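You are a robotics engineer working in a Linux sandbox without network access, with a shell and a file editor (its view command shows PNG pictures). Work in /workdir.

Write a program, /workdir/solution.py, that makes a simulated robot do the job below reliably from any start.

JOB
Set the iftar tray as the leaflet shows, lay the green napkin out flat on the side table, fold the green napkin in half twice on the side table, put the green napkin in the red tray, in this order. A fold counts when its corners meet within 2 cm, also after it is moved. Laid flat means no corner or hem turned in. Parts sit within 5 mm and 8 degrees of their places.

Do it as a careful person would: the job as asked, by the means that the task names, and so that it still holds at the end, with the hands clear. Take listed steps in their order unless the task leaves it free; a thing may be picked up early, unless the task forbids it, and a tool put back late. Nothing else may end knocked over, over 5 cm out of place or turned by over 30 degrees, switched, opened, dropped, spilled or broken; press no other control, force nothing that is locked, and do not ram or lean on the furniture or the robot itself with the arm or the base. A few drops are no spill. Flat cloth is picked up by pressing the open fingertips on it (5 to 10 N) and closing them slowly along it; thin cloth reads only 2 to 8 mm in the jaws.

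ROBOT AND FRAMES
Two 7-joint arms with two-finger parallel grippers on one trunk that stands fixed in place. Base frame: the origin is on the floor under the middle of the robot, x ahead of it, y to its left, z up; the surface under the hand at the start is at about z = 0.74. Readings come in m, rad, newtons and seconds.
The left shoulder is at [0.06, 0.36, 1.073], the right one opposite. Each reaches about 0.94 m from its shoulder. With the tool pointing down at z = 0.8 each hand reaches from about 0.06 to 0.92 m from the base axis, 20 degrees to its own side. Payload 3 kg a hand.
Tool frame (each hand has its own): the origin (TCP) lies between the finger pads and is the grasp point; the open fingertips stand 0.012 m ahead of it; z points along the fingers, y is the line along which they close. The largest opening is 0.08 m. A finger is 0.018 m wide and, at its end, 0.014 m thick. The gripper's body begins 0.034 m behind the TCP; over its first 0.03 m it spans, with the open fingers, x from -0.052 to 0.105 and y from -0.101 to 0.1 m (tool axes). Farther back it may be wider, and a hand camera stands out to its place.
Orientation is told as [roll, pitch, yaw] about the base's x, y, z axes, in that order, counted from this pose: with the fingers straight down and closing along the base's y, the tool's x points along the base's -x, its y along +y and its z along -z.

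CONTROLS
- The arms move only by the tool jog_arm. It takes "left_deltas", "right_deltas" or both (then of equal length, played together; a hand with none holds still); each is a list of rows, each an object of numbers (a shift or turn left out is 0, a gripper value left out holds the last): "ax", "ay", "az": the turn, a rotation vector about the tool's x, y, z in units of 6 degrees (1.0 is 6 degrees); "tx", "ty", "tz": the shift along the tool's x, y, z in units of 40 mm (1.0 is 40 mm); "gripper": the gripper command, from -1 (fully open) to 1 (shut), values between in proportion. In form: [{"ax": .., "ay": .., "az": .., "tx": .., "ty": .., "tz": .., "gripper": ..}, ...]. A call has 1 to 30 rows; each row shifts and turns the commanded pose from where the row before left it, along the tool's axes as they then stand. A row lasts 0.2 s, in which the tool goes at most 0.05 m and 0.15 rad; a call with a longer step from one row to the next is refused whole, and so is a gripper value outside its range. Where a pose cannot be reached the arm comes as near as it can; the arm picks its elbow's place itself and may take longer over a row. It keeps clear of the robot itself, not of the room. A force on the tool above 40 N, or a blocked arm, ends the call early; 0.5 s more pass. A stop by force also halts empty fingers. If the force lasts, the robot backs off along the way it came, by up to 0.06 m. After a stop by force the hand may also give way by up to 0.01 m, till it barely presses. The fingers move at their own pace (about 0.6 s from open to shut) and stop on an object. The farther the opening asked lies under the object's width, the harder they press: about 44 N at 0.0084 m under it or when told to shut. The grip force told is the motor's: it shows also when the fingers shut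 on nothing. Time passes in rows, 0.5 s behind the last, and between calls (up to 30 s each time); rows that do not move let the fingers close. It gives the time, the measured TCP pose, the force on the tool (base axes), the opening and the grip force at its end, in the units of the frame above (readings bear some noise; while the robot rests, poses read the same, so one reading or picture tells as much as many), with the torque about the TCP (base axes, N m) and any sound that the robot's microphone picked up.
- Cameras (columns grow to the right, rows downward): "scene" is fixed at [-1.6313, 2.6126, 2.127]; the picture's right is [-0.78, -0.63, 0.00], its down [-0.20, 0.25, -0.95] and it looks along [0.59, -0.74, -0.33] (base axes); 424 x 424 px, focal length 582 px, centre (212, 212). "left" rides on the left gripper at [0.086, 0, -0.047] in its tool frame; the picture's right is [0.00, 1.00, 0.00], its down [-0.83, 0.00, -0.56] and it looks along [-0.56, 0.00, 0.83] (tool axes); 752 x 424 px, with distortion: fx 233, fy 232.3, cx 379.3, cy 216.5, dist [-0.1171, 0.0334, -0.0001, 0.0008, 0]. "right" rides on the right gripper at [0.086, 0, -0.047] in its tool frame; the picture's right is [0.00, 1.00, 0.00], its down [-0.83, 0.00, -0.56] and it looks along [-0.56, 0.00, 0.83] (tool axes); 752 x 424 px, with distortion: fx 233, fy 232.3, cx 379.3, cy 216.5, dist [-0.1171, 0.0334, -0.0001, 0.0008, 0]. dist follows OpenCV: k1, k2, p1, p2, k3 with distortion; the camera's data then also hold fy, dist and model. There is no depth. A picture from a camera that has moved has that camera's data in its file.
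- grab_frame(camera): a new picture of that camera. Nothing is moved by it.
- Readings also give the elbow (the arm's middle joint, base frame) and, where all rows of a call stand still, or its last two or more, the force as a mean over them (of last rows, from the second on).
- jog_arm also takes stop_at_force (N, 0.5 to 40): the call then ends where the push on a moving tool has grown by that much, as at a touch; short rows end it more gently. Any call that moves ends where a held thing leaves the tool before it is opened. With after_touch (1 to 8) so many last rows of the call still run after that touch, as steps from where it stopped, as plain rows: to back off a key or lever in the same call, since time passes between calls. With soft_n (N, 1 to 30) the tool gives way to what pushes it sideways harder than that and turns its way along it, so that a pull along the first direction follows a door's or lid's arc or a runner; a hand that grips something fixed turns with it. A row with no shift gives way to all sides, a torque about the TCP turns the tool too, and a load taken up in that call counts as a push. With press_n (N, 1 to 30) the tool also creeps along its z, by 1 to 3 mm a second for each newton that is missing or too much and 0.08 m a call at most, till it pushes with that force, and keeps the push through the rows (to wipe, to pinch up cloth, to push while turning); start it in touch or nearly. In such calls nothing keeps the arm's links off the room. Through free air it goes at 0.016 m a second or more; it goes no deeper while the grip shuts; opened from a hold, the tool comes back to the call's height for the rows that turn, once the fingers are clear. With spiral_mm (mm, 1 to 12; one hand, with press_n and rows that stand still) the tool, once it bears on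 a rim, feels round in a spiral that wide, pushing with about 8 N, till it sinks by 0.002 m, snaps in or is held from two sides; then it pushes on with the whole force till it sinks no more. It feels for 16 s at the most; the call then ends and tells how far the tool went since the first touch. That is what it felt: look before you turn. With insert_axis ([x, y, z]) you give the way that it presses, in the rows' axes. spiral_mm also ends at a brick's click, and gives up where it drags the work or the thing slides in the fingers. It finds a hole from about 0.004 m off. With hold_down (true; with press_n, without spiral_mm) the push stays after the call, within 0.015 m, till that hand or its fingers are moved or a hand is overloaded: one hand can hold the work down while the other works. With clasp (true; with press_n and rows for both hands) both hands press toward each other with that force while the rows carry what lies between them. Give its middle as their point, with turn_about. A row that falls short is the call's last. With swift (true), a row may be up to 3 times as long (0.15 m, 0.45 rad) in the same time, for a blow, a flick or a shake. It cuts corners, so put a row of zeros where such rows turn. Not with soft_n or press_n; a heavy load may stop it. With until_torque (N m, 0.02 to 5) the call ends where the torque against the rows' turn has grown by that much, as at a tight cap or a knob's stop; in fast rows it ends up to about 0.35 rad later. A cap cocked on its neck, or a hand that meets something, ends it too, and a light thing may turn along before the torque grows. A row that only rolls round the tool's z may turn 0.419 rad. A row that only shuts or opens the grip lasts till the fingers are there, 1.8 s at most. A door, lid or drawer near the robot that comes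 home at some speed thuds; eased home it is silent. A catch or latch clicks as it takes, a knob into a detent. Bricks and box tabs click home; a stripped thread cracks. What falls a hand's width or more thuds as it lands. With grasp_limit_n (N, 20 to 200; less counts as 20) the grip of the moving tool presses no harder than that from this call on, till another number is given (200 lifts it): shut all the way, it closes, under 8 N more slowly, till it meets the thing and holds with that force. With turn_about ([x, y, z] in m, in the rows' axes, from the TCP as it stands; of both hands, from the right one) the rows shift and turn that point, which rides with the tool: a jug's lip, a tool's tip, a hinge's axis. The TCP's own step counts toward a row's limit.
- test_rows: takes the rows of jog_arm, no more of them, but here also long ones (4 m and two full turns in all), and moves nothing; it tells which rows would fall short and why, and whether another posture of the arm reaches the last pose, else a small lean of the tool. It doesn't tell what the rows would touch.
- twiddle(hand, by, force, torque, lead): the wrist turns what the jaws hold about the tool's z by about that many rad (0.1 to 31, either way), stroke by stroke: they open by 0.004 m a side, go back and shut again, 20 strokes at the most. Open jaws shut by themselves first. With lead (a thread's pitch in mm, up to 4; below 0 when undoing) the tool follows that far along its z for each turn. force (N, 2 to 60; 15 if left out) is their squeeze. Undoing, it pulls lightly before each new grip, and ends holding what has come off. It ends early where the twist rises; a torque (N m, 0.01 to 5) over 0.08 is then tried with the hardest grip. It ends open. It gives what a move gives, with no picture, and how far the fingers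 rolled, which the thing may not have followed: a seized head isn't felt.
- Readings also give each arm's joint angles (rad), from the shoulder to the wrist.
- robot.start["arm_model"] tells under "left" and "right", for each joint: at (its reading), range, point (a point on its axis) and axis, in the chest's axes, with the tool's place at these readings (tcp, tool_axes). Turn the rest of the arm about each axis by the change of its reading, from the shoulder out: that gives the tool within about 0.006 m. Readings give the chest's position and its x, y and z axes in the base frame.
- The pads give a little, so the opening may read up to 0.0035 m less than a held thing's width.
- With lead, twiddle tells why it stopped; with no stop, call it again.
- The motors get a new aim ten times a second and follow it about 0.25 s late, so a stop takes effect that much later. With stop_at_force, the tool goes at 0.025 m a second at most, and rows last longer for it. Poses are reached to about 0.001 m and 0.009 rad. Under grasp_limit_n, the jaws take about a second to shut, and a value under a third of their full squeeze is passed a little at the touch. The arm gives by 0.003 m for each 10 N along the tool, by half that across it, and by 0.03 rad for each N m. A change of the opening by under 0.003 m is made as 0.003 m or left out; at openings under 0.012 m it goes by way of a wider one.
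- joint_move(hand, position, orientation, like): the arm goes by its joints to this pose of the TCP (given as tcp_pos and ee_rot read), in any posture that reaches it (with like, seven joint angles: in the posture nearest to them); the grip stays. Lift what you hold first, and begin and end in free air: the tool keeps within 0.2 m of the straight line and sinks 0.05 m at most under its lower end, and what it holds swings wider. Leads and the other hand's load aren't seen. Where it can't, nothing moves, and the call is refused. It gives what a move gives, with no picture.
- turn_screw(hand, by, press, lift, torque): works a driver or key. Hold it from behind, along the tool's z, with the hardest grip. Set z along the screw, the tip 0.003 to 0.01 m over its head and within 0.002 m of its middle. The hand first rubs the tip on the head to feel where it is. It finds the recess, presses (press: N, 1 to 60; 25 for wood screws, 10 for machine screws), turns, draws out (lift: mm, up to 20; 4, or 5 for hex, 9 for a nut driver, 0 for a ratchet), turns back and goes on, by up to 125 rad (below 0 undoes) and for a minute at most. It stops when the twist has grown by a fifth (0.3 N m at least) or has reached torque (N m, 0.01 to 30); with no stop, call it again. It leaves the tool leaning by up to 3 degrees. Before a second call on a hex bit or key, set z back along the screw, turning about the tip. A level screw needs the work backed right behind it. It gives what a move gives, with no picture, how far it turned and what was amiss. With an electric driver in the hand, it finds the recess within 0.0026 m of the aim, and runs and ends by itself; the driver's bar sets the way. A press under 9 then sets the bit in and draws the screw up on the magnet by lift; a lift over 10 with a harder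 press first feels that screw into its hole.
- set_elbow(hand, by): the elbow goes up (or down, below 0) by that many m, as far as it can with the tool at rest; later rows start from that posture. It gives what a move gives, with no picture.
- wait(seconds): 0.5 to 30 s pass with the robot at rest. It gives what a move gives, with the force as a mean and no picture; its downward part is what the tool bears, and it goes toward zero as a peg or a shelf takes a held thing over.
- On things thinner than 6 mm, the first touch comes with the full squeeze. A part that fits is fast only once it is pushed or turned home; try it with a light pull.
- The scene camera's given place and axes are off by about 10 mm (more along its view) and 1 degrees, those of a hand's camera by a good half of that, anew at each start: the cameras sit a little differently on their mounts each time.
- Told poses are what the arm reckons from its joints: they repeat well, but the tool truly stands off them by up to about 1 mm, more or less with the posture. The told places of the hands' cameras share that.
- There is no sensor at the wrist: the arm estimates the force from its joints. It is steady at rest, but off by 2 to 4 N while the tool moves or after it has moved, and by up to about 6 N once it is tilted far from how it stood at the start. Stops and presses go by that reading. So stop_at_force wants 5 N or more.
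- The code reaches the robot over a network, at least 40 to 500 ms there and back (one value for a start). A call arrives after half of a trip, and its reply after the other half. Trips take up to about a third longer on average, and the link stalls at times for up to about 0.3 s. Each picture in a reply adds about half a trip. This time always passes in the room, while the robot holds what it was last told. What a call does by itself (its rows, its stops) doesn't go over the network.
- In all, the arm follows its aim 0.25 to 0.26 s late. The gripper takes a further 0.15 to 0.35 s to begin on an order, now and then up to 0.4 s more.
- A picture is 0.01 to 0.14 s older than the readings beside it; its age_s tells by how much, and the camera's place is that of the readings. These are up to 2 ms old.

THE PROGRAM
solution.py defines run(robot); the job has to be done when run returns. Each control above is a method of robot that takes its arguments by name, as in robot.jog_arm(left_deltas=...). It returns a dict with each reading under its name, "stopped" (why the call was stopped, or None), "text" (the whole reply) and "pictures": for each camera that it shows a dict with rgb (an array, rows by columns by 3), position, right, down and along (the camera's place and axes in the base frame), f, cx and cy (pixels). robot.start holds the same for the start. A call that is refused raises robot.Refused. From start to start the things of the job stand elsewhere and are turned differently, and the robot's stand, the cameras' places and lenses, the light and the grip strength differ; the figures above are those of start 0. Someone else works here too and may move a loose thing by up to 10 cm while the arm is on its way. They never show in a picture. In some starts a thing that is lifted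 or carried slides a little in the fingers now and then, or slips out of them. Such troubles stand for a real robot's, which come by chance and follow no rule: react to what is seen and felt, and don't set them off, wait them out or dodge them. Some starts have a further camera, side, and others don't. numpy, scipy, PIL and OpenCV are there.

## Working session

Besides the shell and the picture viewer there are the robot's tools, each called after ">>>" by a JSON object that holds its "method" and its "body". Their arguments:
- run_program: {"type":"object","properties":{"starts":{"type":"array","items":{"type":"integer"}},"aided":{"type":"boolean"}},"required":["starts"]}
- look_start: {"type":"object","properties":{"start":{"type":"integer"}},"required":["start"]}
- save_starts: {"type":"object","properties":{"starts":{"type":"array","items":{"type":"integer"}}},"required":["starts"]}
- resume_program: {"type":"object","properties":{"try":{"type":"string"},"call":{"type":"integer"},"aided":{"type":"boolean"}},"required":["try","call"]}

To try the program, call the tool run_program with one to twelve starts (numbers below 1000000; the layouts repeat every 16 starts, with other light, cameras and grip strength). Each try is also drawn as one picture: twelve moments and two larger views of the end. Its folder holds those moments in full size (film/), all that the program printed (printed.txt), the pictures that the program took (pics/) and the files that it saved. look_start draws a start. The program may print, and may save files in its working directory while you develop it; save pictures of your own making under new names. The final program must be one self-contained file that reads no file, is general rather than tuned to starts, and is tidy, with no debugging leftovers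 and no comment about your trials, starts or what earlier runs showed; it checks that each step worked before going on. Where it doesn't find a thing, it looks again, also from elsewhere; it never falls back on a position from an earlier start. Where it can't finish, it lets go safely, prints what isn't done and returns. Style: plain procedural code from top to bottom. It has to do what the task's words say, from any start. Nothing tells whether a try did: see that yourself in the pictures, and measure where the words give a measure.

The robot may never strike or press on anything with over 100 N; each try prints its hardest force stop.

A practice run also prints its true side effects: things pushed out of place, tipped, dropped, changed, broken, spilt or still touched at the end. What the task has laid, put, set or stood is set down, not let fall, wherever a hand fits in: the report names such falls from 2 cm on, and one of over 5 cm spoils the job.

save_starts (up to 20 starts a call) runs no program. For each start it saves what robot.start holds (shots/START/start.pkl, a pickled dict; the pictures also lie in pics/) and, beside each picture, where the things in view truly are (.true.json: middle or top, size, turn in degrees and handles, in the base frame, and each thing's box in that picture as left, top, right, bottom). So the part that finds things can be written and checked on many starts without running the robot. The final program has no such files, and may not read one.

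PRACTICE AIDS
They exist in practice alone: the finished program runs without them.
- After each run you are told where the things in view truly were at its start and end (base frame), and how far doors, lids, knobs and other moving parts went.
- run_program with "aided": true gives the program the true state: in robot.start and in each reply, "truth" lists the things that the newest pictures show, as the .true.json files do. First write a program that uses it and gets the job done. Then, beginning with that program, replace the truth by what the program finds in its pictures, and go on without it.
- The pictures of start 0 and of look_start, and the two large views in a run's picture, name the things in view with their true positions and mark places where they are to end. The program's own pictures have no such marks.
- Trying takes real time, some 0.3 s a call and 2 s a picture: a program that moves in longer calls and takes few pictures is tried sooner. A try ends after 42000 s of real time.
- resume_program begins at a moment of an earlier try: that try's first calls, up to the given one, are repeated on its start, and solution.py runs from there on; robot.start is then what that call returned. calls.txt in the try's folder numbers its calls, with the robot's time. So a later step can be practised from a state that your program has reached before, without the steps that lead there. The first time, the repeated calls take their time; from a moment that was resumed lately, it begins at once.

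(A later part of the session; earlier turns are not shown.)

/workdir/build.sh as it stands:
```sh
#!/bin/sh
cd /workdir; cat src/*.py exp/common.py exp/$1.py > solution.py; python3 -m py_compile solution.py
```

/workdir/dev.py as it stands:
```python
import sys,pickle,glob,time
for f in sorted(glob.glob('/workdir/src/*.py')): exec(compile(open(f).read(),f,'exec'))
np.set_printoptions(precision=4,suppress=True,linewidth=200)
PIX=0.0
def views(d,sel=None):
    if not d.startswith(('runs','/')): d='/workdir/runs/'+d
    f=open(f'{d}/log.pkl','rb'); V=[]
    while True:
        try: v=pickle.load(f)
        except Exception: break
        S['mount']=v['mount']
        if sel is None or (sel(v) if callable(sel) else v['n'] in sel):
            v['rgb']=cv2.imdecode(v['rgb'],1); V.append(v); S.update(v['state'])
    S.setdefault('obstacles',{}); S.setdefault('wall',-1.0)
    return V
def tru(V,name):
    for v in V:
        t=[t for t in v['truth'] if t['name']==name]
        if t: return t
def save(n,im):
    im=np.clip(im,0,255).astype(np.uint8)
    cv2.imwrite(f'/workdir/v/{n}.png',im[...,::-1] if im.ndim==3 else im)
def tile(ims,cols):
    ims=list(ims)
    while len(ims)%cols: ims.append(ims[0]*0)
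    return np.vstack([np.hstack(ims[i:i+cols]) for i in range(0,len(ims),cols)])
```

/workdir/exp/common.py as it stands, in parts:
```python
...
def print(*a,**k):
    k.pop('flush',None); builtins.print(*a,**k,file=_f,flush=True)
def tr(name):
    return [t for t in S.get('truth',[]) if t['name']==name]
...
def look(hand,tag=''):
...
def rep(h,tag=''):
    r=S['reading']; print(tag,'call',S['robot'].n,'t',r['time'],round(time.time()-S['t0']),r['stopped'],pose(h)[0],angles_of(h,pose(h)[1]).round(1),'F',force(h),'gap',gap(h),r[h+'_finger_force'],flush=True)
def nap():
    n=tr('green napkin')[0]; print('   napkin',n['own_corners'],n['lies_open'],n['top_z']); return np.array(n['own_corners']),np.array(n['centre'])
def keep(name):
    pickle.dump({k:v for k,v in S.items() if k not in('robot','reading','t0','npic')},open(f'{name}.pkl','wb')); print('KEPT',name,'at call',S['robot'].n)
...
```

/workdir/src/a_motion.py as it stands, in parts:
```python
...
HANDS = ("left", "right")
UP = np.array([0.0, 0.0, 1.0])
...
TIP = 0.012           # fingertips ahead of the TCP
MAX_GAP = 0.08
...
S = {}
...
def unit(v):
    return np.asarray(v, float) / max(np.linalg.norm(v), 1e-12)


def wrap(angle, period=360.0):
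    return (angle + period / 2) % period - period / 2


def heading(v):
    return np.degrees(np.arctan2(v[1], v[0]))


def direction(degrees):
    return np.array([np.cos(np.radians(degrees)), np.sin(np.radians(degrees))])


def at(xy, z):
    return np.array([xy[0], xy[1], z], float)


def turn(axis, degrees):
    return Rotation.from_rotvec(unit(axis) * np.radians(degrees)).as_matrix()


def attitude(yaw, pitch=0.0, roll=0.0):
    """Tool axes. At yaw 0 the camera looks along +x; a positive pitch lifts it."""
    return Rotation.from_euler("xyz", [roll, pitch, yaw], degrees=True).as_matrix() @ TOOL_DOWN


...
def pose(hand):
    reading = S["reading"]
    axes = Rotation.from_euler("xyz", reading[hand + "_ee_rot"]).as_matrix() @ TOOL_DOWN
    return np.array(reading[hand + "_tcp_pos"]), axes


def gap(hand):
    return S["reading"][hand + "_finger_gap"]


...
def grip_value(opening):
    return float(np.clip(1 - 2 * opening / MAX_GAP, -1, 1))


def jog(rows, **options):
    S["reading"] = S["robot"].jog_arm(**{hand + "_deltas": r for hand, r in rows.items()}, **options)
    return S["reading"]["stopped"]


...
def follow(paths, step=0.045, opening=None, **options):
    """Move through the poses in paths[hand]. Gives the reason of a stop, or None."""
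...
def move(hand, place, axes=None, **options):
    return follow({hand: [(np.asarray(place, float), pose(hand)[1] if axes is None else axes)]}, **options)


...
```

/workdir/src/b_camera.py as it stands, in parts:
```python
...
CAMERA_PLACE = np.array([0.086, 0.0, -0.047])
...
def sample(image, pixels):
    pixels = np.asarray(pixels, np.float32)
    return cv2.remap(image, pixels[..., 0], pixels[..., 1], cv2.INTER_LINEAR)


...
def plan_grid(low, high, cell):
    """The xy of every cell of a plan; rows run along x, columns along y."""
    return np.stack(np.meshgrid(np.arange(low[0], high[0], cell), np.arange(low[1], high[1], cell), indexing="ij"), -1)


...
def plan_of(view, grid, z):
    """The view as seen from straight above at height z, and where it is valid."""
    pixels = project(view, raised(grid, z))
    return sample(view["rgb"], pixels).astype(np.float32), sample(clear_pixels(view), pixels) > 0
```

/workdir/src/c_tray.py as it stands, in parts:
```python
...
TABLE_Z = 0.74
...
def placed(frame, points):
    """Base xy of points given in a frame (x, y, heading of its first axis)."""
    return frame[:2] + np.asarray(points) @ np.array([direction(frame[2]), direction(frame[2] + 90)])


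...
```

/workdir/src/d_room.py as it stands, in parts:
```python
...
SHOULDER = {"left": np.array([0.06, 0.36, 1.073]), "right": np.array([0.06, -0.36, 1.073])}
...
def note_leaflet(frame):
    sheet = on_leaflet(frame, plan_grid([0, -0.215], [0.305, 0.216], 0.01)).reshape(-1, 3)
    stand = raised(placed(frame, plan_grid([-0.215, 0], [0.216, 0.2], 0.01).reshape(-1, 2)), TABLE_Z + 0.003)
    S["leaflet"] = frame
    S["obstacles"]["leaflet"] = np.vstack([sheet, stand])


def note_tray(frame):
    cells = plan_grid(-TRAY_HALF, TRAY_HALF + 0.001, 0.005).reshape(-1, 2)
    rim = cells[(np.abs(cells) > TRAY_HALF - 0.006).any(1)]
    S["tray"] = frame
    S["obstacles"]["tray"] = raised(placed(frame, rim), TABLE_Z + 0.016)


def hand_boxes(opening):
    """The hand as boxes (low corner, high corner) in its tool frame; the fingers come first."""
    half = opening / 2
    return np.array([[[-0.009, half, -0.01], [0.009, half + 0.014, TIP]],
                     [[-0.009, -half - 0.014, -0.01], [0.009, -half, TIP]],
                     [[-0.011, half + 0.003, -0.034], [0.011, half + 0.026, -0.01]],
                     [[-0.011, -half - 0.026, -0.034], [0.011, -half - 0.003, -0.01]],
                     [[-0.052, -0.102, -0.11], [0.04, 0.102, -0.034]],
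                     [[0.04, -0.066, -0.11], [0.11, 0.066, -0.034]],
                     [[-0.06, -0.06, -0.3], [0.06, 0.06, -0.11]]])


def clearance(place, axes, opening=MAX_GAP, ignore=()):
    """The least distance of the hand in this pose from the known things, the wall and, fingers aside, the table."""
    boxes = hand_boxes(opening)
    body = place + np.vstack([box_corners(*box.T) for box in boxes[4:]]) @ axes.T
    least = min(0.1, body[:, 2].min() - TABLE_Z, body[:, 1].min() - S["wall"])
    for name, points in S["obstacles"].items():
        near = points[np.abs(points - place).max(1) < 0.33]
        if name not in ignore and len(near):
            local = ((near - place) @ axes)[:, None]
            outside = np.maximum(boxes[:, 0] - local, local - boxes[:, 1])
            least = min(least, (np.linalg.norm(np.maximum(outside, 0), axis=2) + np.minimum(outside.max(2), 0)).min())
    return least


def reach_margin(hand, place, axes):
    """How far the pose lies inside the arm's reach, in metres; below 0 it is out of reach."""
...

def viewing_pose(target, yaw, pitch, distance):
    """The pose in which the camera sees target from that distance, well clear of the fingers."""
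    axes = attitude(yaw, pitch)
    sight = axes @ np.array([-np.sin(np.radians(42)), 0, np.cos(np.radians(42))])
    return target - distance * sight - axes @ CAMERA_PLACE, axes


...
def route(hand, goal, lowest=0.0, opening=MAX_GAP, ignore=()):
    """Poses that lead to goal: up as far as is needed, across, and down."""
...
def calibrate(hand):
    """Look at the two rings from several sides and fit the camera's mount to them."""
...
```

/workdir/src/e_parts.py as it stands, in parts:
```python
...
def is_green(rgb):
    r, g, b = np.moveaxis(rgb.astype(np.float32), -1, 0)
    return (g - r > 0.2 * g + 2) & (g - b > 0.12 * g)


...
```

```bash
cd /workdir; for s in 4 20 1 17; do grep -E "TEST|napkin|!|Error" runs/007_start$s/log.txt | tail -n +2 | cut -c1-200; done; for s in 2 36; do grep -v "\[pic" runs/007_start$s/log.txt | sed -e 's/ t [0-9.]* [0-9]* None//' | cut -c1-200; done
```

```text
   napkin [[0.619, 0.043, 0.741], [0.426, 0.201, 0.742], [0.597, 0.097, 0.741], [0.825, 0.13, 0.741]] 0.68 0.771
TEST fast 7 diag 0.012 0 0.03 z 0.7534 gap 0.0013 0.0013 32.4 corner out/side/z [-0.    -0.002 -0.007] after [0.001 0.001 0.007]
TEST fast 7 diag 0.02 0 0.02 z 0.7534 gap 0.0 0.0 25.0 corner out/side/z [ 0.04   0.001 -0.052] after [0.    0.001 0.006]
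TEST fast 7 perp 0.02 0 0.02 z 0.7535 gap 0.0009 0.0004 0.2 corner out/side/z [ 0.051  0.001 -0.052] after [-0.01   0.003  0.006]
TEST fast 7 hem 0.012 0.012 0.03 z 0.7534 gap 0.002 0.002 31.7 corner out/side/z [ 0.009  0.009 -0.013] after [-0.007 -0.002  0.001]
TEST fast 7 hem 0.02 0.01 0.024 z 0.7535 gap 0.0011 0.0004 0.1 corner out/side/z [ 0.038 -0.004 -0.056] after [0.002 0.003 0.001]
TEST fast 7 diag 0.005 0 0.03 z 0.7535 gap 0.0 0.0 21.7 corner out/side/z [ 0.03  -0.002 -0.057] after [-0.006  0.001  0.001]
TEST fast 7 perp 0.013 0 0.016 z 0.7536 gap 0.0 0.0 14.1 corner out/side/z [ 0.037  0.002 -0.056] after [-0.004  0.003  0.001]
TEST fast 7 diag 0.025 0 0.04 z 0.7534 gap 0.0022 0.0022 31.7 corner out/side/z [ 0.007 -0.002 -0.021] after [-0.004 -0.001  0.001]
   napkin [[0.647, -0.003, 0.741], [0.453, 0.22, 0.741], [0.664, 0.144, 0.741], [0.824, 0.126, 0.741]] 0.5 0.782
TEST limit 7 diag 0.012 0 0.03 z 0.7536 gap 0.0 0.0 16.6 corner out/side/z [ 0.037 -0.008 -0.056] after [-0.004 -0.003  0.001]
TEST limit 7 diag 0.02 0 0.02 z 0.7535 gap 0.0015 0.0008 0.2 corner out/side/z [ 0.038 -0.001 -0.056] after [0.001 0.    0.001]
TEST limit 7 perp 0.02 0 0.02 z 0.7533 gap 0.0008 0.0 0.0 corner out/side/z [ 0.049 -0.001 -0.057] after [-0.01   0.003  0.001]
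TEST limit 7 hem 0.012 0.012 0.03 z 0.7535 gap 0.0 0.0 17.0 corner out/side/z [ 0.036 -0.004 -0.056] after [0.003 0.003 0.001]
TEST limit 7 hem 0.02 0.01 0.024 z 0.7533 gap 0.0 0.0 15.0 corner out/side/z [ 0.036  0.002 -0.056] after [0.007 0.008 0.001]
TEST limit 7 diag 0.005 0 0.03 z 0.7533 gap 0.0015 0.0015 22.3 corner out/side/z [ 0.    -0.003 -0.012] after [ 0.    -0.004  0.001]
TEST limit 7 perp 0.013 0 0.016 z 0.7536 gap 0.0 0.0 12.3 corner out/side/z [ 0.042  0.007 -0.056] after [-0.009  0.004  0.001]
TEST limit 7 diag 0.025 0 0.04 z 0.7541 gap 0.0027 0.0023 2.6 corner out/side/z [ 0.011  0.    -0.022] after [0.    0.    0.001]
   napkin [[0.585, -0.027, 0.741], [0.445, 0.125, 0.742], [0.549, 0.137, 0.741], [0.824, 0.133, 0.741]] 0.64 0.767
TEST steps 7 diag 0.012 0 0.03 z 0.7538 gap 0.0015 0.0015 26.9 corner out/side/z [ 0.     0.    -0.008] after [0.001 0.    0.006]
TEST steps 7 diag 0.02 0 0.02 z 0.7538 gap 0.0 0.0 5.4 corner out/side/z [ 0.039 -0.002 -0.051] after [-0.001 -0.001  0.006]
TEST steps 7 perp 0.02 0 0.02 z 0.7537 gap 0.0 0.0 11.2 corner out/side/z [ 0.053 -0.002 -0.051] after [-0.013 -0.002  0.006]
TEST steps 7 hem 0.012 0.012 0.03 z 0.7538 gap 0.0018 0.0018 24.2 corner out/side/z [-0.001 -0.002  0.007] after [ 0.005 -0.002  0.019]
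TEST steps 7 hem 0.02 0.01 0.024 z 0.7537 gap 0.0018 0.0018 26.9 corner out/side/z [ 0.012 -0.014 -0.041] after [0.001 0.012 0.001]
TEST steps 7 diag 0.005 0 0.03 z 0.7537 gap 0.002 0.002 27.2 corner out/side/z [ 0.    -0.005 -0.014] after [-0.01  -0.008  0.001]
TEST steps 7 perp 0.013 0 0.016 z 0.7541 gap 0.0 0.0 4.3 corner out/side/z [ 0.053  0.003 -0.055] after [-0.022 -0.001  0.001]
TEST steps 7 diag 0.025 0 0.04 z 0.7536 gap 0.0022 0.0022 6.0 corner out/side/z [ 0.007  0.002 -0.02 ] after [-0.002  0.005  0.001]
   napkin [[0.592, 0.096, 0.741], [0.502, 0.158, 0.741], [0.555, 0.175, 0.741], [0.819, 0.129, 0.741]] 0.39 0.783
TEST fast 10 diag 0.012 0 0.03 z 0.7545 gap 0.0 0.0 19.5 corner out/side/z [ 0.037  0.002 -0.054] after [-0.006  0.006  0.001]
    ! 24 jog_arm stopped in row 3 (left hand): the held thing left the tool; the commanded pose is now the measured one
TEST fast 10 diag 0.02 0 0.02 z 0.7546 gap 0.0016 0.0005 0.0 corner out/side/z [ 0.041 -0.002 -0.052] after [-0.005  0.     0.001]
TEST fast 10 perp 0.02 0 0.02 z 0.7548 gap 0.0 0.0 17.9 corner out/side/z [ 0.038  0.007 -0.054] after [-0.001  0.007  0.001]
    ! 42 jog_arm stopped in row 3 (left hand): the held thing left the tool; the commanded pose is now the measured one
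TEST fast 10 hem 0.012 0.012 0.03 z 0.7546 gap 0.0022 0.001 0.1 corner out/side/z [ 0.033 -0.    -0.053] after [0.002 0.    0.001]
TEST fast 10 hem 0.02 0.01 0.024 z 0.7545 gap 0.0017 0.0016 24.6 corner out/side/z [ 0.041 -0.008 -0.054] after [-0.006 -0.003  0.001]
TEST fast 10 diag 0.005 0 0.03 z 0.7544 gap 0.0 0.0 19.1 corner out/side/z [ 0.033 -0.002 -0.054] after [-0.01  -0.001  0.001]
TEST fast 10 perp 0.013 0 0.016 z 0.7545 gap 0.0 0.0 10.8 corner out/side/z [ 0.03   0.005 -0.053] after [0.002 0.005 0.001]
TEST fast 10 diag 0.025 0 0.04 z 0.7547 gap 0.0094 0.0022 25.1 corner out/side/z [ 0.054 -0.003 -0.054] after [-0.009  0.002  0.001]
down call 11 [ 0.5208 -0.5868  0.7644] [90.1 -0.3  0.2] F [-0.6  0.5  0.9] gap 0.08 0.0
shut call 12 [ 0.5208 -0.5869  0.7647] [90.  -0.3  0.2] F [-0.6  0.5  0.6] gap 0.0578 26.0
 call 14 [ 0.3828 -0.2531  0.7787] [90.  -0.2 -0.2] F [-0.1  0.5 -1.2] gap 0.0578 26.1
    steel coaster [0.383, -0.255, 0.771] -90.0 0 in tray [0.0508 0.0977]
set call 15 [ 0.3847 -0.254   0.7589] [90.   0.3  0. ] F [0.2 0.  1.3] gap 0.0578 25.9
    steel coaster [0.384, -0.256, 0.752] -90.0 0 in tray [0.0496 0.0969]
down call 21 [ 0.6427 -0.6579  0.8178] [90.1  0.2 -0.1] F [0.2 0.6 0. ] gap 0.0798 0.1
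shut call 22 [ 0.6426 -0.6578  0.8173] [90.1  0.2 -0.2] F [-0.1  0.8 -0.2] gap 0.0574 26.0
 call 24 [ 0.3849 -0.253   0.8575] [90.  -0.2  0.3] F [ 2.1  0.8 -1.7] gap 0.0574 25.6
    tea glass [0.384, -0.255, 0.824] -54.0 1 in tray [0.0506 0.0967]
set call 25 [ 0.3853 -0.2537  0.8254] [89.9  0.1 -0.2] F [-0.3  0.1  0.7] gap 0.0574 26.0
    tea glass [0.385, -0.256, 0.792] -54.0 0 in tray [0.0494 0.096 ]
down call 31 [ 0.6053 -0.5017  0.7771] [90.  -0.1  0.2] F [-0.1  0.7 -0.7] gap 0.0403 0.2
shut call 32 [ 0.606  -0.5016  0.7789] [90.  -0.1  0.1] F [-0.3 -0.1  2.5] gap 0.015 25.7
 call 34 [ 0.3838 -0.2522  0.8752] [89.9  0.2  0.1] F [ 1.4  0.5 -0.1] gap 0.015 26.2
    glass cover [0.384, -0.254, 0.862] -91.0 0 in tray [0.0516 0.0965]
set call 35 [ 0.3849 -0.2534  0.8586] [89.9  0.2 -0. ] F [ 0.6  0.4 -0.4] gap 0.015 26.5
    glass cover [0.385, -0.255, 0.846] -91.0 0 in tray [0.0504 0.0958]
down call 42 [ 0.4702 -0.5484  0.776 ] [12.5  0.  -0.1] F [0.3 0.9 0.4] gap 0.0301 0.1
shut call 43 [ 0.4701 -0.5483  0.7773] [12.5  0.   0.2] F [0.8 0.3 2.8] gap 0.005 25.8
 call 45 [ 0.4128 -0.3868  0.7886] [13.  -0.2 -0.4] F [-0.7 -0.2 -0.2] gap 0.0027 26.3
    date bowl [0.405, -0.353, 0.764] -90.0 16 in tray [-0.0496  0.0976]
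set call 46 [ 0.4151 -0.3877  0.7718] [12.6  0.   0.5] F [-0.2 -0.8  4.5] gap 0.0046 25.9
    date bowl [0.407, -0.35, 0.756] -90.0 0 in tray [-0.0471  0.095 ]
KEPT s at call 49
down call 13 [ 0.6631 -0.5618  0.7735] [ 5.  -0.1 -0. ] F [-0.4  0.8  0.3] gap 0.08 0.1
shut call 14 [ 0.663  -0.5613  0.7732] [ 5.  -0.2  0. ] F [-0.4  0.9  0.3] gap 0.0537 24.7
 call 16 [ 0.3933 -0.2155  0.7975] [ 5.   0.2 -0.3] F [-1.6 -0.5  0.3] gap 0.0537 25.5
    tea glass [0.393, -0.215, 0.791] -85.0 88 in tray [ 0.     -0.0312]
set call 17 [ 0.394  -0.2157  0.7768] [4.9 0.1 0.1] F [-2.  -1.1  3.1] gap 0.0537 25.0
    tea glass [0.394, -0.214, 0.771] -85.0 87 in tray [-0.0011 -0.0303]
down call 23 [ 0.4232 -0.2111  0.7724] [ 4.6 54.6 -0.3] F [-1.3 -1.5  0.8] gap 0.0777 0.2
shut call 24 [ 0.4235 -0.2111  0.7727] [ 4.8 54.9 -0.2] F [-1.5 -1.7  1.1] gap 0.0573 24.9
 call 26 [ 0.4439 -0.2107  0.8378] [  4.7 -31.6   0.1] F [-1.8 -0.1 -1.6] gap 0.0573 24.5
    tea glass [0.445, -0.21, 0.806] -59.0 1 in tray [-0.0115  0.0197]
set call 27 [ 0.4444 -0.2104  0.8205] [  4.8 -32.    0. ] F [-1.3  0.1  5.3] gap 0.0573 24.8
    tea glass [0.445, -0.209, 0.788] -59.0 0 in tray [-0.0125  0.0196]
KEPT s at call 30
```

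```bash
cd /workdir
python3 - <<'E'
import re
p='/workdir/src/d_room.py'; s=open(p).read()
a=s.index('                     [[-0.052, -0.102'); b=s.index('def clearance')
s=s[:a]+'''                     [[-0.026, -0.103, -0.11], [0.026, 0.103, -0.034]],
                     [[-0.052, -0.02, -0.11], [-0.026, 0.02, -0.034]],
                     [[0.026, -0.064, -0.09], [0.106, 0.064, -0.034]],
                     [[-0.055, -0.06, -0.3], [0.06, 0.06, -0.09]]])


'''+s[b:]
s=s.replace('''def viewing_pose(''','''def in_reach(hand, place, axes):
    """The pose at place, leaned toward or away from the shoulder as little as the arm needs."""
    place = np.asarray(place, float)
    hinge = np.cross(place - SHOULDER[hand], UP)
    leaned = (turn(hinge, lean) @ axes for lean in sorted(range(-45, 46, 3), key=abs))
    return place, next((a for a in leaned if reach_margin(hand, place, a) > 0), axes)


def viewing_pose(''')
open(p,'w').write(s)
E
python3 - <<'E'
from dev import *
V=views('007_start36',lambda v:v['tag']=='hand'); a=cv2.resize(V[0]['rgb'][::-1,::-1][20:232,188:564],(752,424),interpolation=cv2.INTER_CUBIC)
ims=[a]+[v['rgb'][::-1,::-1] for v in views('007_start2',lambda v:v['tag'].startswith('hover') or v['tag']=='after date bowl')]
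save('a',tile(ims,2))
E
```

```text
(no output)
```

View /workdir/v/a.png

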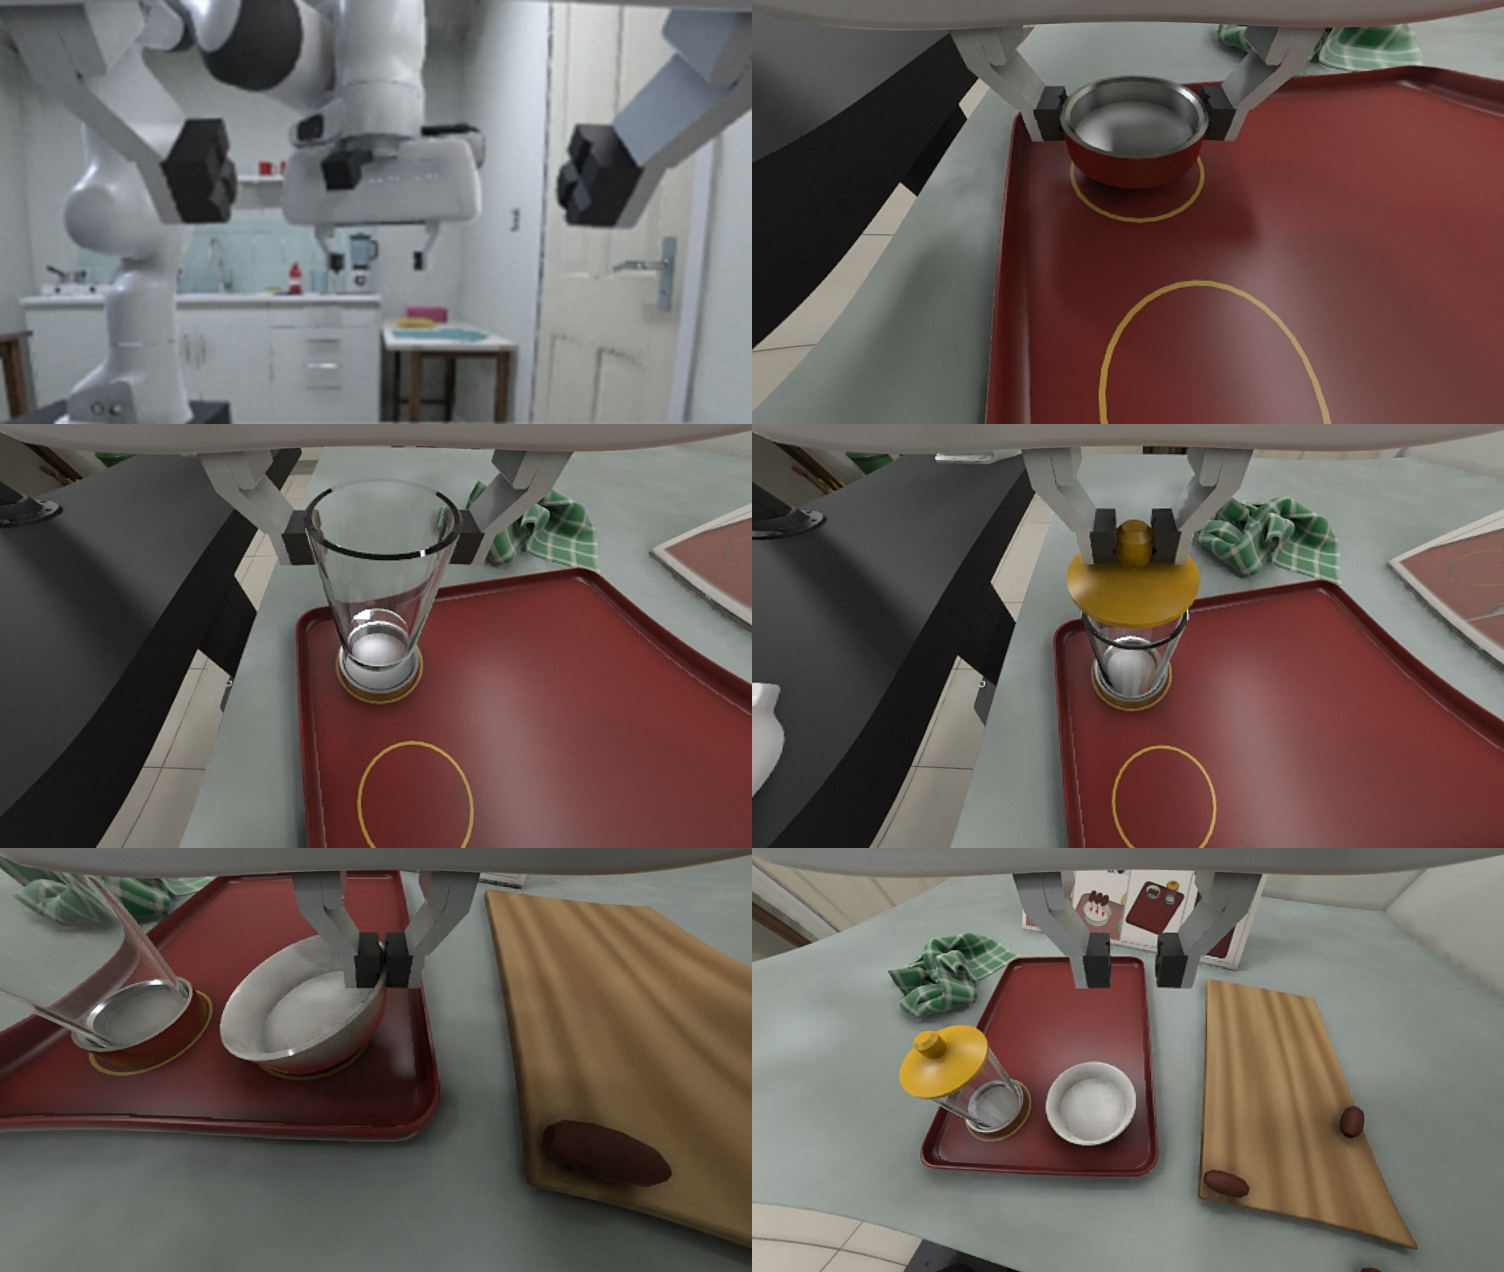

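```bash
cd /workdir && sed -i 's/\[\[0.026, -0.064, -0.09\], \[0.106, 0.064, -0.034\]\]/[[0.026, -0.025, -0.1], [0.106, 0.025, -0.034]]/' src/d_room.py && cat > src/h_napkin.py <<'E'


# ---------------------------------------------------------------- seeing the napkin

NAPKIN = 0.30
CLOTH_CELL = 0.001


def napkin_in(view, middle, z=TABLE_Z + 0.002):
    """The napkin's outline (counter-clockwise from above) and the plan it was taken from, or None."""
    grid = plan_grid(middle - 0.36, middle + 0.36, CLOTH_CELL)
    rgb, valid = plan_of(view, grid, z)
    mask = (is_green(cv2.blur(rgb, (3, 3))) & valid).astype(np.uint8)
    mask = cv2.morphologyEx(mask, cv2.MORPH_OPEN, np.ones((3, 3)))
    mask = cv2.morphologyEx(mask, cv2.MORPH_CLOSE, cv2.getStructuringElement(cv2.MORPH_ELLIPSE, (21, 21)))
    contour = max(cv2.findContours(mask, cv2.RETR_EXTERNAL, cv2.CHAIN_APPROX_NONE)[0], key=cv2.contourArea, default=None)
    if contour is None or cv2.contourArea(contour) * CLOTH_CELL ** 2 < 0.004:
        return None
    filled = cv2.fillPoly(np.zeros_like(mask), [contour], 1)
    outline = grid[contour[:, 0, 1], contour[:, 0, 0]]
    if cv2.contourArea(outline.astype(np.float32), oriented=True) < 0:
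        outline = outline[::-1]
    hidden = cv2.erode(valid.astype(np.uint8), np.ones((7, 7)), borderValue=0) == 0
    return {"outline": outline, "middle": grid[filled > 0].mean(0), "area": filled.sum() * CLOTH_CELL ** 2,
            "whole": not (hidden & (filled > 0)).any(), "origin": grid[0, 0], "light": np.log(rgb[..., 0] + 20)}


def left_of(way):
    return np.array([-way[1], way[0]])


def weave_along(napkin, start, end):
    """How well the checked pattern just inside this stretch of outline runs along and across it, from -1 to 1."""
    length, way = np.linalg.norm(end - start), unit(end - start)
    strip = start + plan_grid([0.005, 0.006], [length - 0.005, 0.032], CLOTH_CELL) @ np.array([way, left_of(way)])
    light = cv2.GaussianBlur(sample(napkin["light"], (strip - napkin["origin"])[..., ::-1] / CLOTH_CELL), (0, 0), 1.2)
    slope = np.gradient(light, axis=0) + 1j * np.gradient(light, axis=1)
    return float((np.abs(slope) ** 2 * np.cos(4 * np.angle(slope))).sum() / ((np.abs(slope) ** 2).sum() + 1e-9))


def hems_of(napkin):
    """The straight stretches of the outline that follow the weave, longest first, each with the cloth to its left."""
    outline = napkin["outline"]
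    bends = cv2.approxPolyDP(outline.astype(np.float32), 0.003, True)[:, 0]
    bends = sorted(int(np.linalg.norm(outline - bend, axis=1).argmin()) for bend in bends)
    stretches = []
    for first in bends:
        for last in bends:
            indices = np.arange(first, first + (last - first) % len(outline) + 1) % len(outline)
            chord = outline[last] - outline[first]
            off = (outline[indices] - outline[first]) @ left_of(unit(chord))
            if np.linalg.norm(chord) > 0.05 and off.min() > -0.007 and off.max() < 0.012:
                stretches.append((np.linalg.norm(chord), indices))
    hems, used = [], np.zeros(len(outline), bool)
    for _, indices in sorted(stretches, key=lambda s: -s[0]):
        start, end = outline[indices[[0, -1]]]
        if used[indices].mean() < 0.3 and weave_along(napkin, start, end) > 0.3:
            used[indices] = True
            hems.append((start, end))
    return hems


def rectangle_of(napkin):
    """The least rectangle round the outline: its frame, its sides, and how far the outline stays from its corners."""
    centre, sides, angle = cv2.minAreaRect((napkin["outline"] / CLOTH_CELL).astype(np.float32))
    frame, sides = np.r_[np.array(centre) * CLOTH_CELL, angle], np.array(sides) * CLOTH_CELL
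    if sides[0] < sides[1]:
        frame[2], sides = angle - 90, sides[::-1]
    corners = placed(frame, np.array([[1, 1], [-1, 1], [-1, -1], [1, -1]]) * sides / 2)
    return frame, sides, np.linalg.norm(napkin["outline"][:, None] - corners, axis=2).min(0)


def lies_flat(napkin):
    _, sides, missing = rectangle_of(napkin)
    return napkin["area"] > 0.94 * NAPKIN ** 2 and sides.min() > NAPKIN - 0.012 and missing.max() < 0.014


def see_napkin(middle, z=TABLE_Z + 0.002):
    """Look down on the napkin with the left hand, from new places until it is wholly in the picture."""
    napkin = None
    for aside in ([0, 0], [0, 0], [0.12, 0], [-0.12, 0], [0, -0.12]):
        spot = napkin["middle"] if napkin else middle + aside
        axes = attitude(-90, 22)
        goal = in_reach("left", at(np.clip(spot, [0.36, -1], [0.62, 1]), 1.1) - axes @ CAMERA_PLACE, axes)
        follow({"left": route("left", goal)}, opening=MAX_GAP)
        napkin = napkin_in(look("left"), spot, z)
        if napkin and napkin["whole"]:
            break
    return napkin


# ---------------------------------------------------------------- handling cloth

PINCH_GAP = 0.04
PINCH_Z = TABLE_Z + TIP + 0.004
HANG_Z = 1.12


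def holds_cloth(hand):
    return 0.0011 < gap(hand) < 0.02


def pinch(poses):
    """Press the open fingertips on the cloth, close them along it and lift a little. True if all hands hold it."""
    for hand, (place, axes) in poses.items():
        if follow({hand: route(hand, (place + 0.04 * UP, axes), 0.86, PINCH_GAP)}, opening=PINCH_GAP):
            return False
    follow({hand: [goal] for hand, goal in poses.items()}, step=0.015)
    if any(np.linalg.norm(pose(hand)[0] - place) > 0.008 for hand, (place, _) in poses.items()):
        return False
    closing = [{"gripper": grip_value(opening)} for opening in (0.033, 0.026, 0.019, 0.012, 0.0)]
    jog({hand: [{}] * 4 + closing + [{}] for hand in poses}, press_n=7, grasp_limit_n=200)
    follow({hand: [(place + 0.02 * UP, axes)] for hand, (place, axes) in poses.items()}, step=0.007)
    return all(holds_cloth(hand) for hand in poses)


def let_go(hands):
    jog({hand: [{"gripper": grip_value(PINCH_GAP)}] for hand in hands})
    follow({hand: [(at(pose(hand)[0], max(0.87, pose(hand)[0][2])), pose(hand)[1])] for hand in hands}, step=0.03)


def pair(middle, yaw, span, z):
    """Poses of both hands, facing each other span apart; yaw is the heading from the right hand to the left."""
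    lean = np.interp(span, [0.12, 0.24], [-16, 0])
    return {hand: in_reach(hand, at(middle + side * direction(yaw) * span / 2, z), attitude(yaw - 90 - 90 * side, lean))
            for hand, side in zip(HANDS, (1, -1))}


def follow_pairs(pairs, step=0.035):
    return follow({hand: [poses[hand] for poses in pairs] for hand in HANDS}, step=step)


def pair_yaw(way):
    return 90 + wrap(heading(way) - 90, 180)


def lift_and_lay(middle, yaw, span, hang, end, new_yaw, side, z=TABLE_Z, run_up=0.04):
    """Pinch a line of the cloth with both hands, lift it till the cloth hangs free, and draw it down onto the surface.

    The cloth hangs by hang below the line. The line ends at end, having moved to the left of its
    heading if side is 1, else to its right, so that the cloth trails flat behind it."""
    if not pinch(pair(middle, yaw, span, PINCH_Z)):
        let_go(HANDS)
        return False
    way = side * left_of(direction(new_yaw))
    length = min(hang, NAPKIN)
    start, top = end - way * (length + run_up), z + hang + 0.05
    lifting = [pair(middle + (start - middle) * part, yaw + (new_yaw - yaw) * part, span, np.interp(part, [0, 0.5], [z + 0.7 * hang, top]))
               for part in np.linspace(0, 1, 5)]
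    laying = [pair(end - way * back, new_yaw, span, z + TIP + height)
              for back, height in ((length, length), (0.5 * length, 0.45 * length), (0.03, 0.02), (0.0, 0.008))]
    held = not follow_pairs(lifting) and not follow_pairs(laying, 0.025)
    if not held:
        follow({hand: [(at(pose(hand)[0], z + 0.03), pose(hand)[1])] for hand in HANDS}, step=0.03)
    let_go(HANDS)
    return held


def grips_on(napkin):
    """Poses in which the left hand could pinch a corner or another tip of the napkin, the best first."""
    outline, found = napkin["outline"], []
    ends = np.array([end for hem in hems_of(napkin) for end in hem] + [[9.0, 9.0]])
    for i in range(0, len(outline), 4):
        sides = unit(outline[(i + 35) % len(outline)] - outline[i]), unit(outline[i - 35] - outline[i])
        inward = left_of(unit(sides[0] - sides[1]))
        worth = inward @ sides[0] + 0.3 * min(2, (np.linalg.norm(ends - outline[i], axis=1) < 0.015).sum())
        found.append((worth, outline[i] + 0.025 * inward, inward))
    for _, xy, inward in sorted(found, key=lambda f: -f[0]):
        for yaw in sorted((-70 + wrap(heading(inward) + more + 70) for more in (90, -90)), key=lambda a: abs(a + 70)):
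            goal = in_reach("left", at(xy, PINCH_Z), attitude(yaw))
            if on_table(xy, 0.035) and reach_margin("left", *goal) > 0 and clearance(*goal, PINCH_GAP) > 0.008:
                yield goal, inward


def on_table(xy, margin):
    front, left = S["table"]
    return xy[0] > front + margin and xy[1] < left - margin


def shake_out(napkin, spot, skip):
    """Let the napkin hang from one tip and trail it onto the table, which lays its lowest corner free."""
    (place, axes), inward = next(itertools.islice(grips_on(napkin), 8 * skip, None), ((None, None), None))
    if place is None:
        return False
    if not pinch({"left": (place, axes)}):
        let_go(["left"])
        return False
    turned = turn(UP, -heading(inward)) @ axes
    end = max(S["table"][0] + 0.03, spot[0] - 0.2)
    path = [(at(place[:2] + 0.3 * (spot - place[:2]), 0.95), axes), (at([0.66, spot[1]], 1.17), turned)]
    path += [([x, spot[1], z], turned) for x, z in ((0.68, 1.14), (end + 0.17, 0.93), (end + 0.04, 0.79), (end, 0.762))]
    held = not follow({"left": [in_reach("left", *goal) for goal in path]}, step=0.04)
    let_go(["left"])
    return held


def hem_grip(start, end):
    """Middle, yaw and span of the two-handed pinch along this hem, or None if the hands have no room there."""
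    way, span = unit(end - start), np.linalg.norm(end - start) - 0.028
    middle, yaw = (start + end) / 2 + 0.022 * left_of(way), pair_yaw(way)
    fits = all(on_table(place, 0.03) and reach_margin(hand, place, axes) > 0 and axes[2, 2] < -0.93
               and clearance(place, axes, PINCH_GAP) > 0.006 for hand, (place, axes) in pair(middle, yaw, span, PINCH_Z).items())
    return (middle, yaw, span) if fits and span > 0.11 else None


def spread_napkin(spot):
    """Lay the napkin out flat round spot. Gives what is then seen of it, or None."""
    led, misses = None, 0
    for _ in range(12):
        follow({"right": route("right", in_reach("right", at(spot - [0.05, 0.36], 0.98), attitude(70)))})
        napkin = see_napkin(spot)
        if napkin is None or lies_flat(napkin):
            return napkin
        hems = [hem for hem in hems_of(napkin) if hem_grip(*hem)]
        hems.sort(key=lambda hem: -np.linalg.norm(hem[1] - hem[0]) + (0.0 if led is None else 0.06 * led @ left_of(unit(hem[0] - hem[1]))))
        if hems:
            middle, yaw, span = hem_grip(*hems[0])
            side = 1 if (hems[0][0] - hems[0][1]) @ direction(yaw) > 0 else -1
            led = np.array([-side, 0.0])
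            worked = lift_and_lay(middle, yaw, span, 0.33, spot + 0.13 * led, 90, side)
        else:
            worked, led = shake_out(napkin, spot, misses), np.array([-1.0, 0.0])
        misses = 0 if worked else misses + 1
    return None
E
sed -i '1i import itertools\n' src/a_motion.py
cat >> exp/common.py <<'E'
import os
START=int(os.getcwd().split('start')[-1]) if 'start' in os.getcwd() else -1
def spy(name,after=None):
    f=globals()[name]
    def g(*a,**k):
        short=lambda x:'{..}' if isinstance(x,dict) else '[..]' if isinstance(x,list) and x and isinstance(x[0],dict) else np.round(x,4) if isinstance(x,float) else x
        r=f(*a,**k); print(f"{name} call {S['robot'].n} t {S['reading']['time']}:",*[short(x) for x in a],'->',short(r))
        if after: after(r,*a)
        return r
    globals()[name]=g
def true_room():
    T=[t for t in tr('red tray') if 'centre' in t][0]; note_tray(np.r_[T['centre'][:2],T['yaw']])
    L=tr('iftar tray leaflet')[0]; note_leaflet(np.r_[placed(np.r_[L['centre'][:2],L['yaw']],[0,-0.096]),L['yaw']])
    tb=tr('side table')[0]['top']; S['table']=(tb[0]-0.4,tb[1]+0.61); S['wall']=tb[1]-0.61
def seen(n,*a):
    if n: print('   area',round(n['area']/0.09,3),n['whole'],*rectangle_of(n),'hems',[(int(1000*np.linalg.norm(b-a)),int(heading(b-a))) for a,b in hems_of(n)])
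    if tr('green napkin'): nap()
def spy_cloth():
    spy('see_napkin',seen); spy('pinch',lambda r,P:[rep(h,'   ') for h in P]); spy('lift_and_lay'); spy('shake_out')
E
cat > exp/e6.py <<'E'
def away(spot): follow({"right": route("right", in_reach("right", at(spot - [0.05, 0.36], 0.98), attitude(70)))})
def main(robot):
    true_room(); spy_cloth()
    move('right',[0.42,S['tray'][1]-0.36,1.0],attitude(20)); print(calibrate('left'),S['tray'])
    spot=np.array([max(0.49,S['table'][0]+0.2),S['table'][1]-0.22]); S['spot']=spot
    n=spread_napkin(spot); keep('flat')
    if not n: return
    F,sides,_=rectangle_of(n); yaw=90+wrap(F[2]-90,90)
    new=(90,150,170,20)[START%4]
    lift_and_lay(F[:2],yaw,0.255,0.15,spot+0.06*left_of(direction(new)),new,1,run_up=0.03)
    away(spot); n=see_napkin(spot); keep('fold1')
    F,sides,_=rectangle_of(n); yaw=pair_yaw(direction(F[2]+90))
    lift_and_lay(F[:2],yaw,0.115,0.15,spot+[-0.06,0],90,1,run_up=0.03)
    away(spot); n=see_napkin(spot); keep('fold2')
E
./build.sh e6; python3 - <<'E'
from dev import *
ims=[]
for s in (0,1,2,4,6,7,9,11):
  for v in views(f'006_start{s}',lambda v:v['tag']=='survey')[:2 if s in(0,7,9,4) else 1]:
    c=np.array(tru([v],'green napkin')[0]['centre'][:2]); t=time.time(); n=napkin_in(v,c); H=hems_of(n); t=time.time()-t
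    g=plan_grid(c-[0.26,0.195],c+[0.26,0.195],0.0013)[:400,:300]; im=plan_of(v,g,0.742)[0].transpose(1,0,2).copy(); px=lambda p:((p-g[0,0])/0.0013).astype(np.int32)
    cv2.polylines(im,[px(n['outline'])],True,(0,0,255))
    for a,b in H: cv2.line(im,px(a),px(b),(255,0,0),2); cv2.putText(im,'%.2f'%weave_along(n,a,b),px((a+b)/2),0,0.5,(255,255,0),2)
    cv2.putText(im,f"{s} {v['n']} {t:.1f}",(5,18),0,0.6,(255,255,0),2); ims.append(im)
save('a',tile(ims,4))
E
```

```text
(no output)
```

View /workdir/v/a.png

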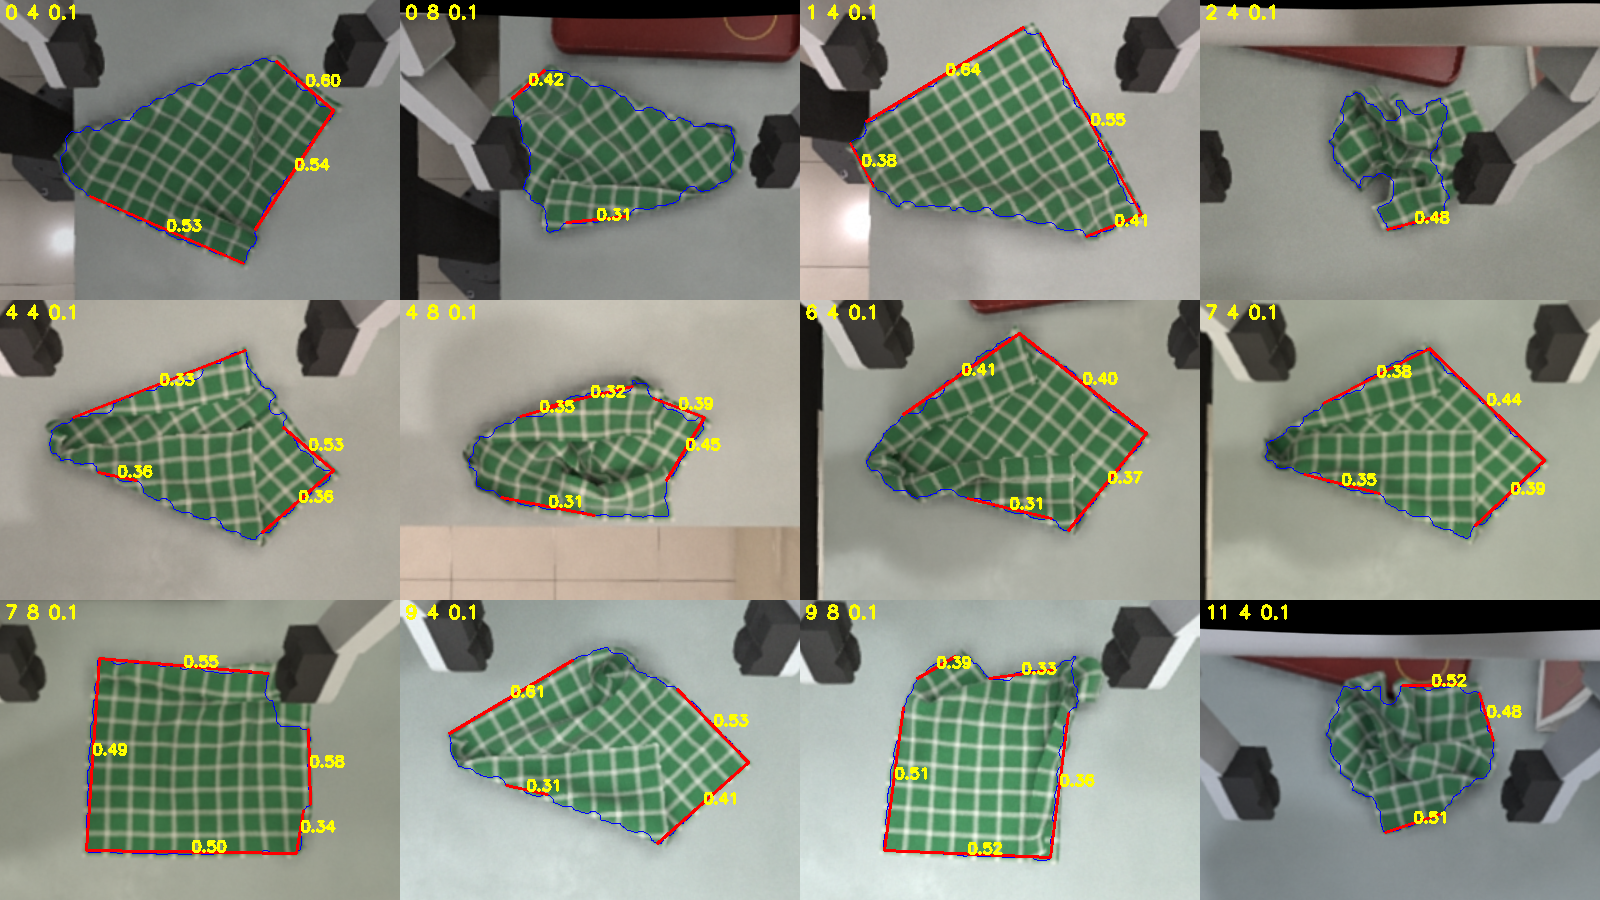

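```bash
cd /workdir && python3 - <<'E'
from dev import *
ims=[]
for r,n in (('007_start1',0),('006_start7',8),('006_start4',4)):
    v=views(r,[n])[0]; c=np.array(tru([v],'green napkin')[0]['centre'][:2])
    g=plan_grid(c-[0.2,0.2],c+[0.2,0.2],0.0008)[:500,:500]; im=plan_of(v,g,0.742)[0].transpose(1,0,2).copy()
    b=cv2.GaussianBlur(im,(0,0),1); gr=(b[...,1]-b[...,0])/(b[...,1]+8)
    ims.append(np.vstack([im,np.dstack([gr*400+60]*3)]))
save('a',np.hstack(ims))
E
```

```text
(no output)
```

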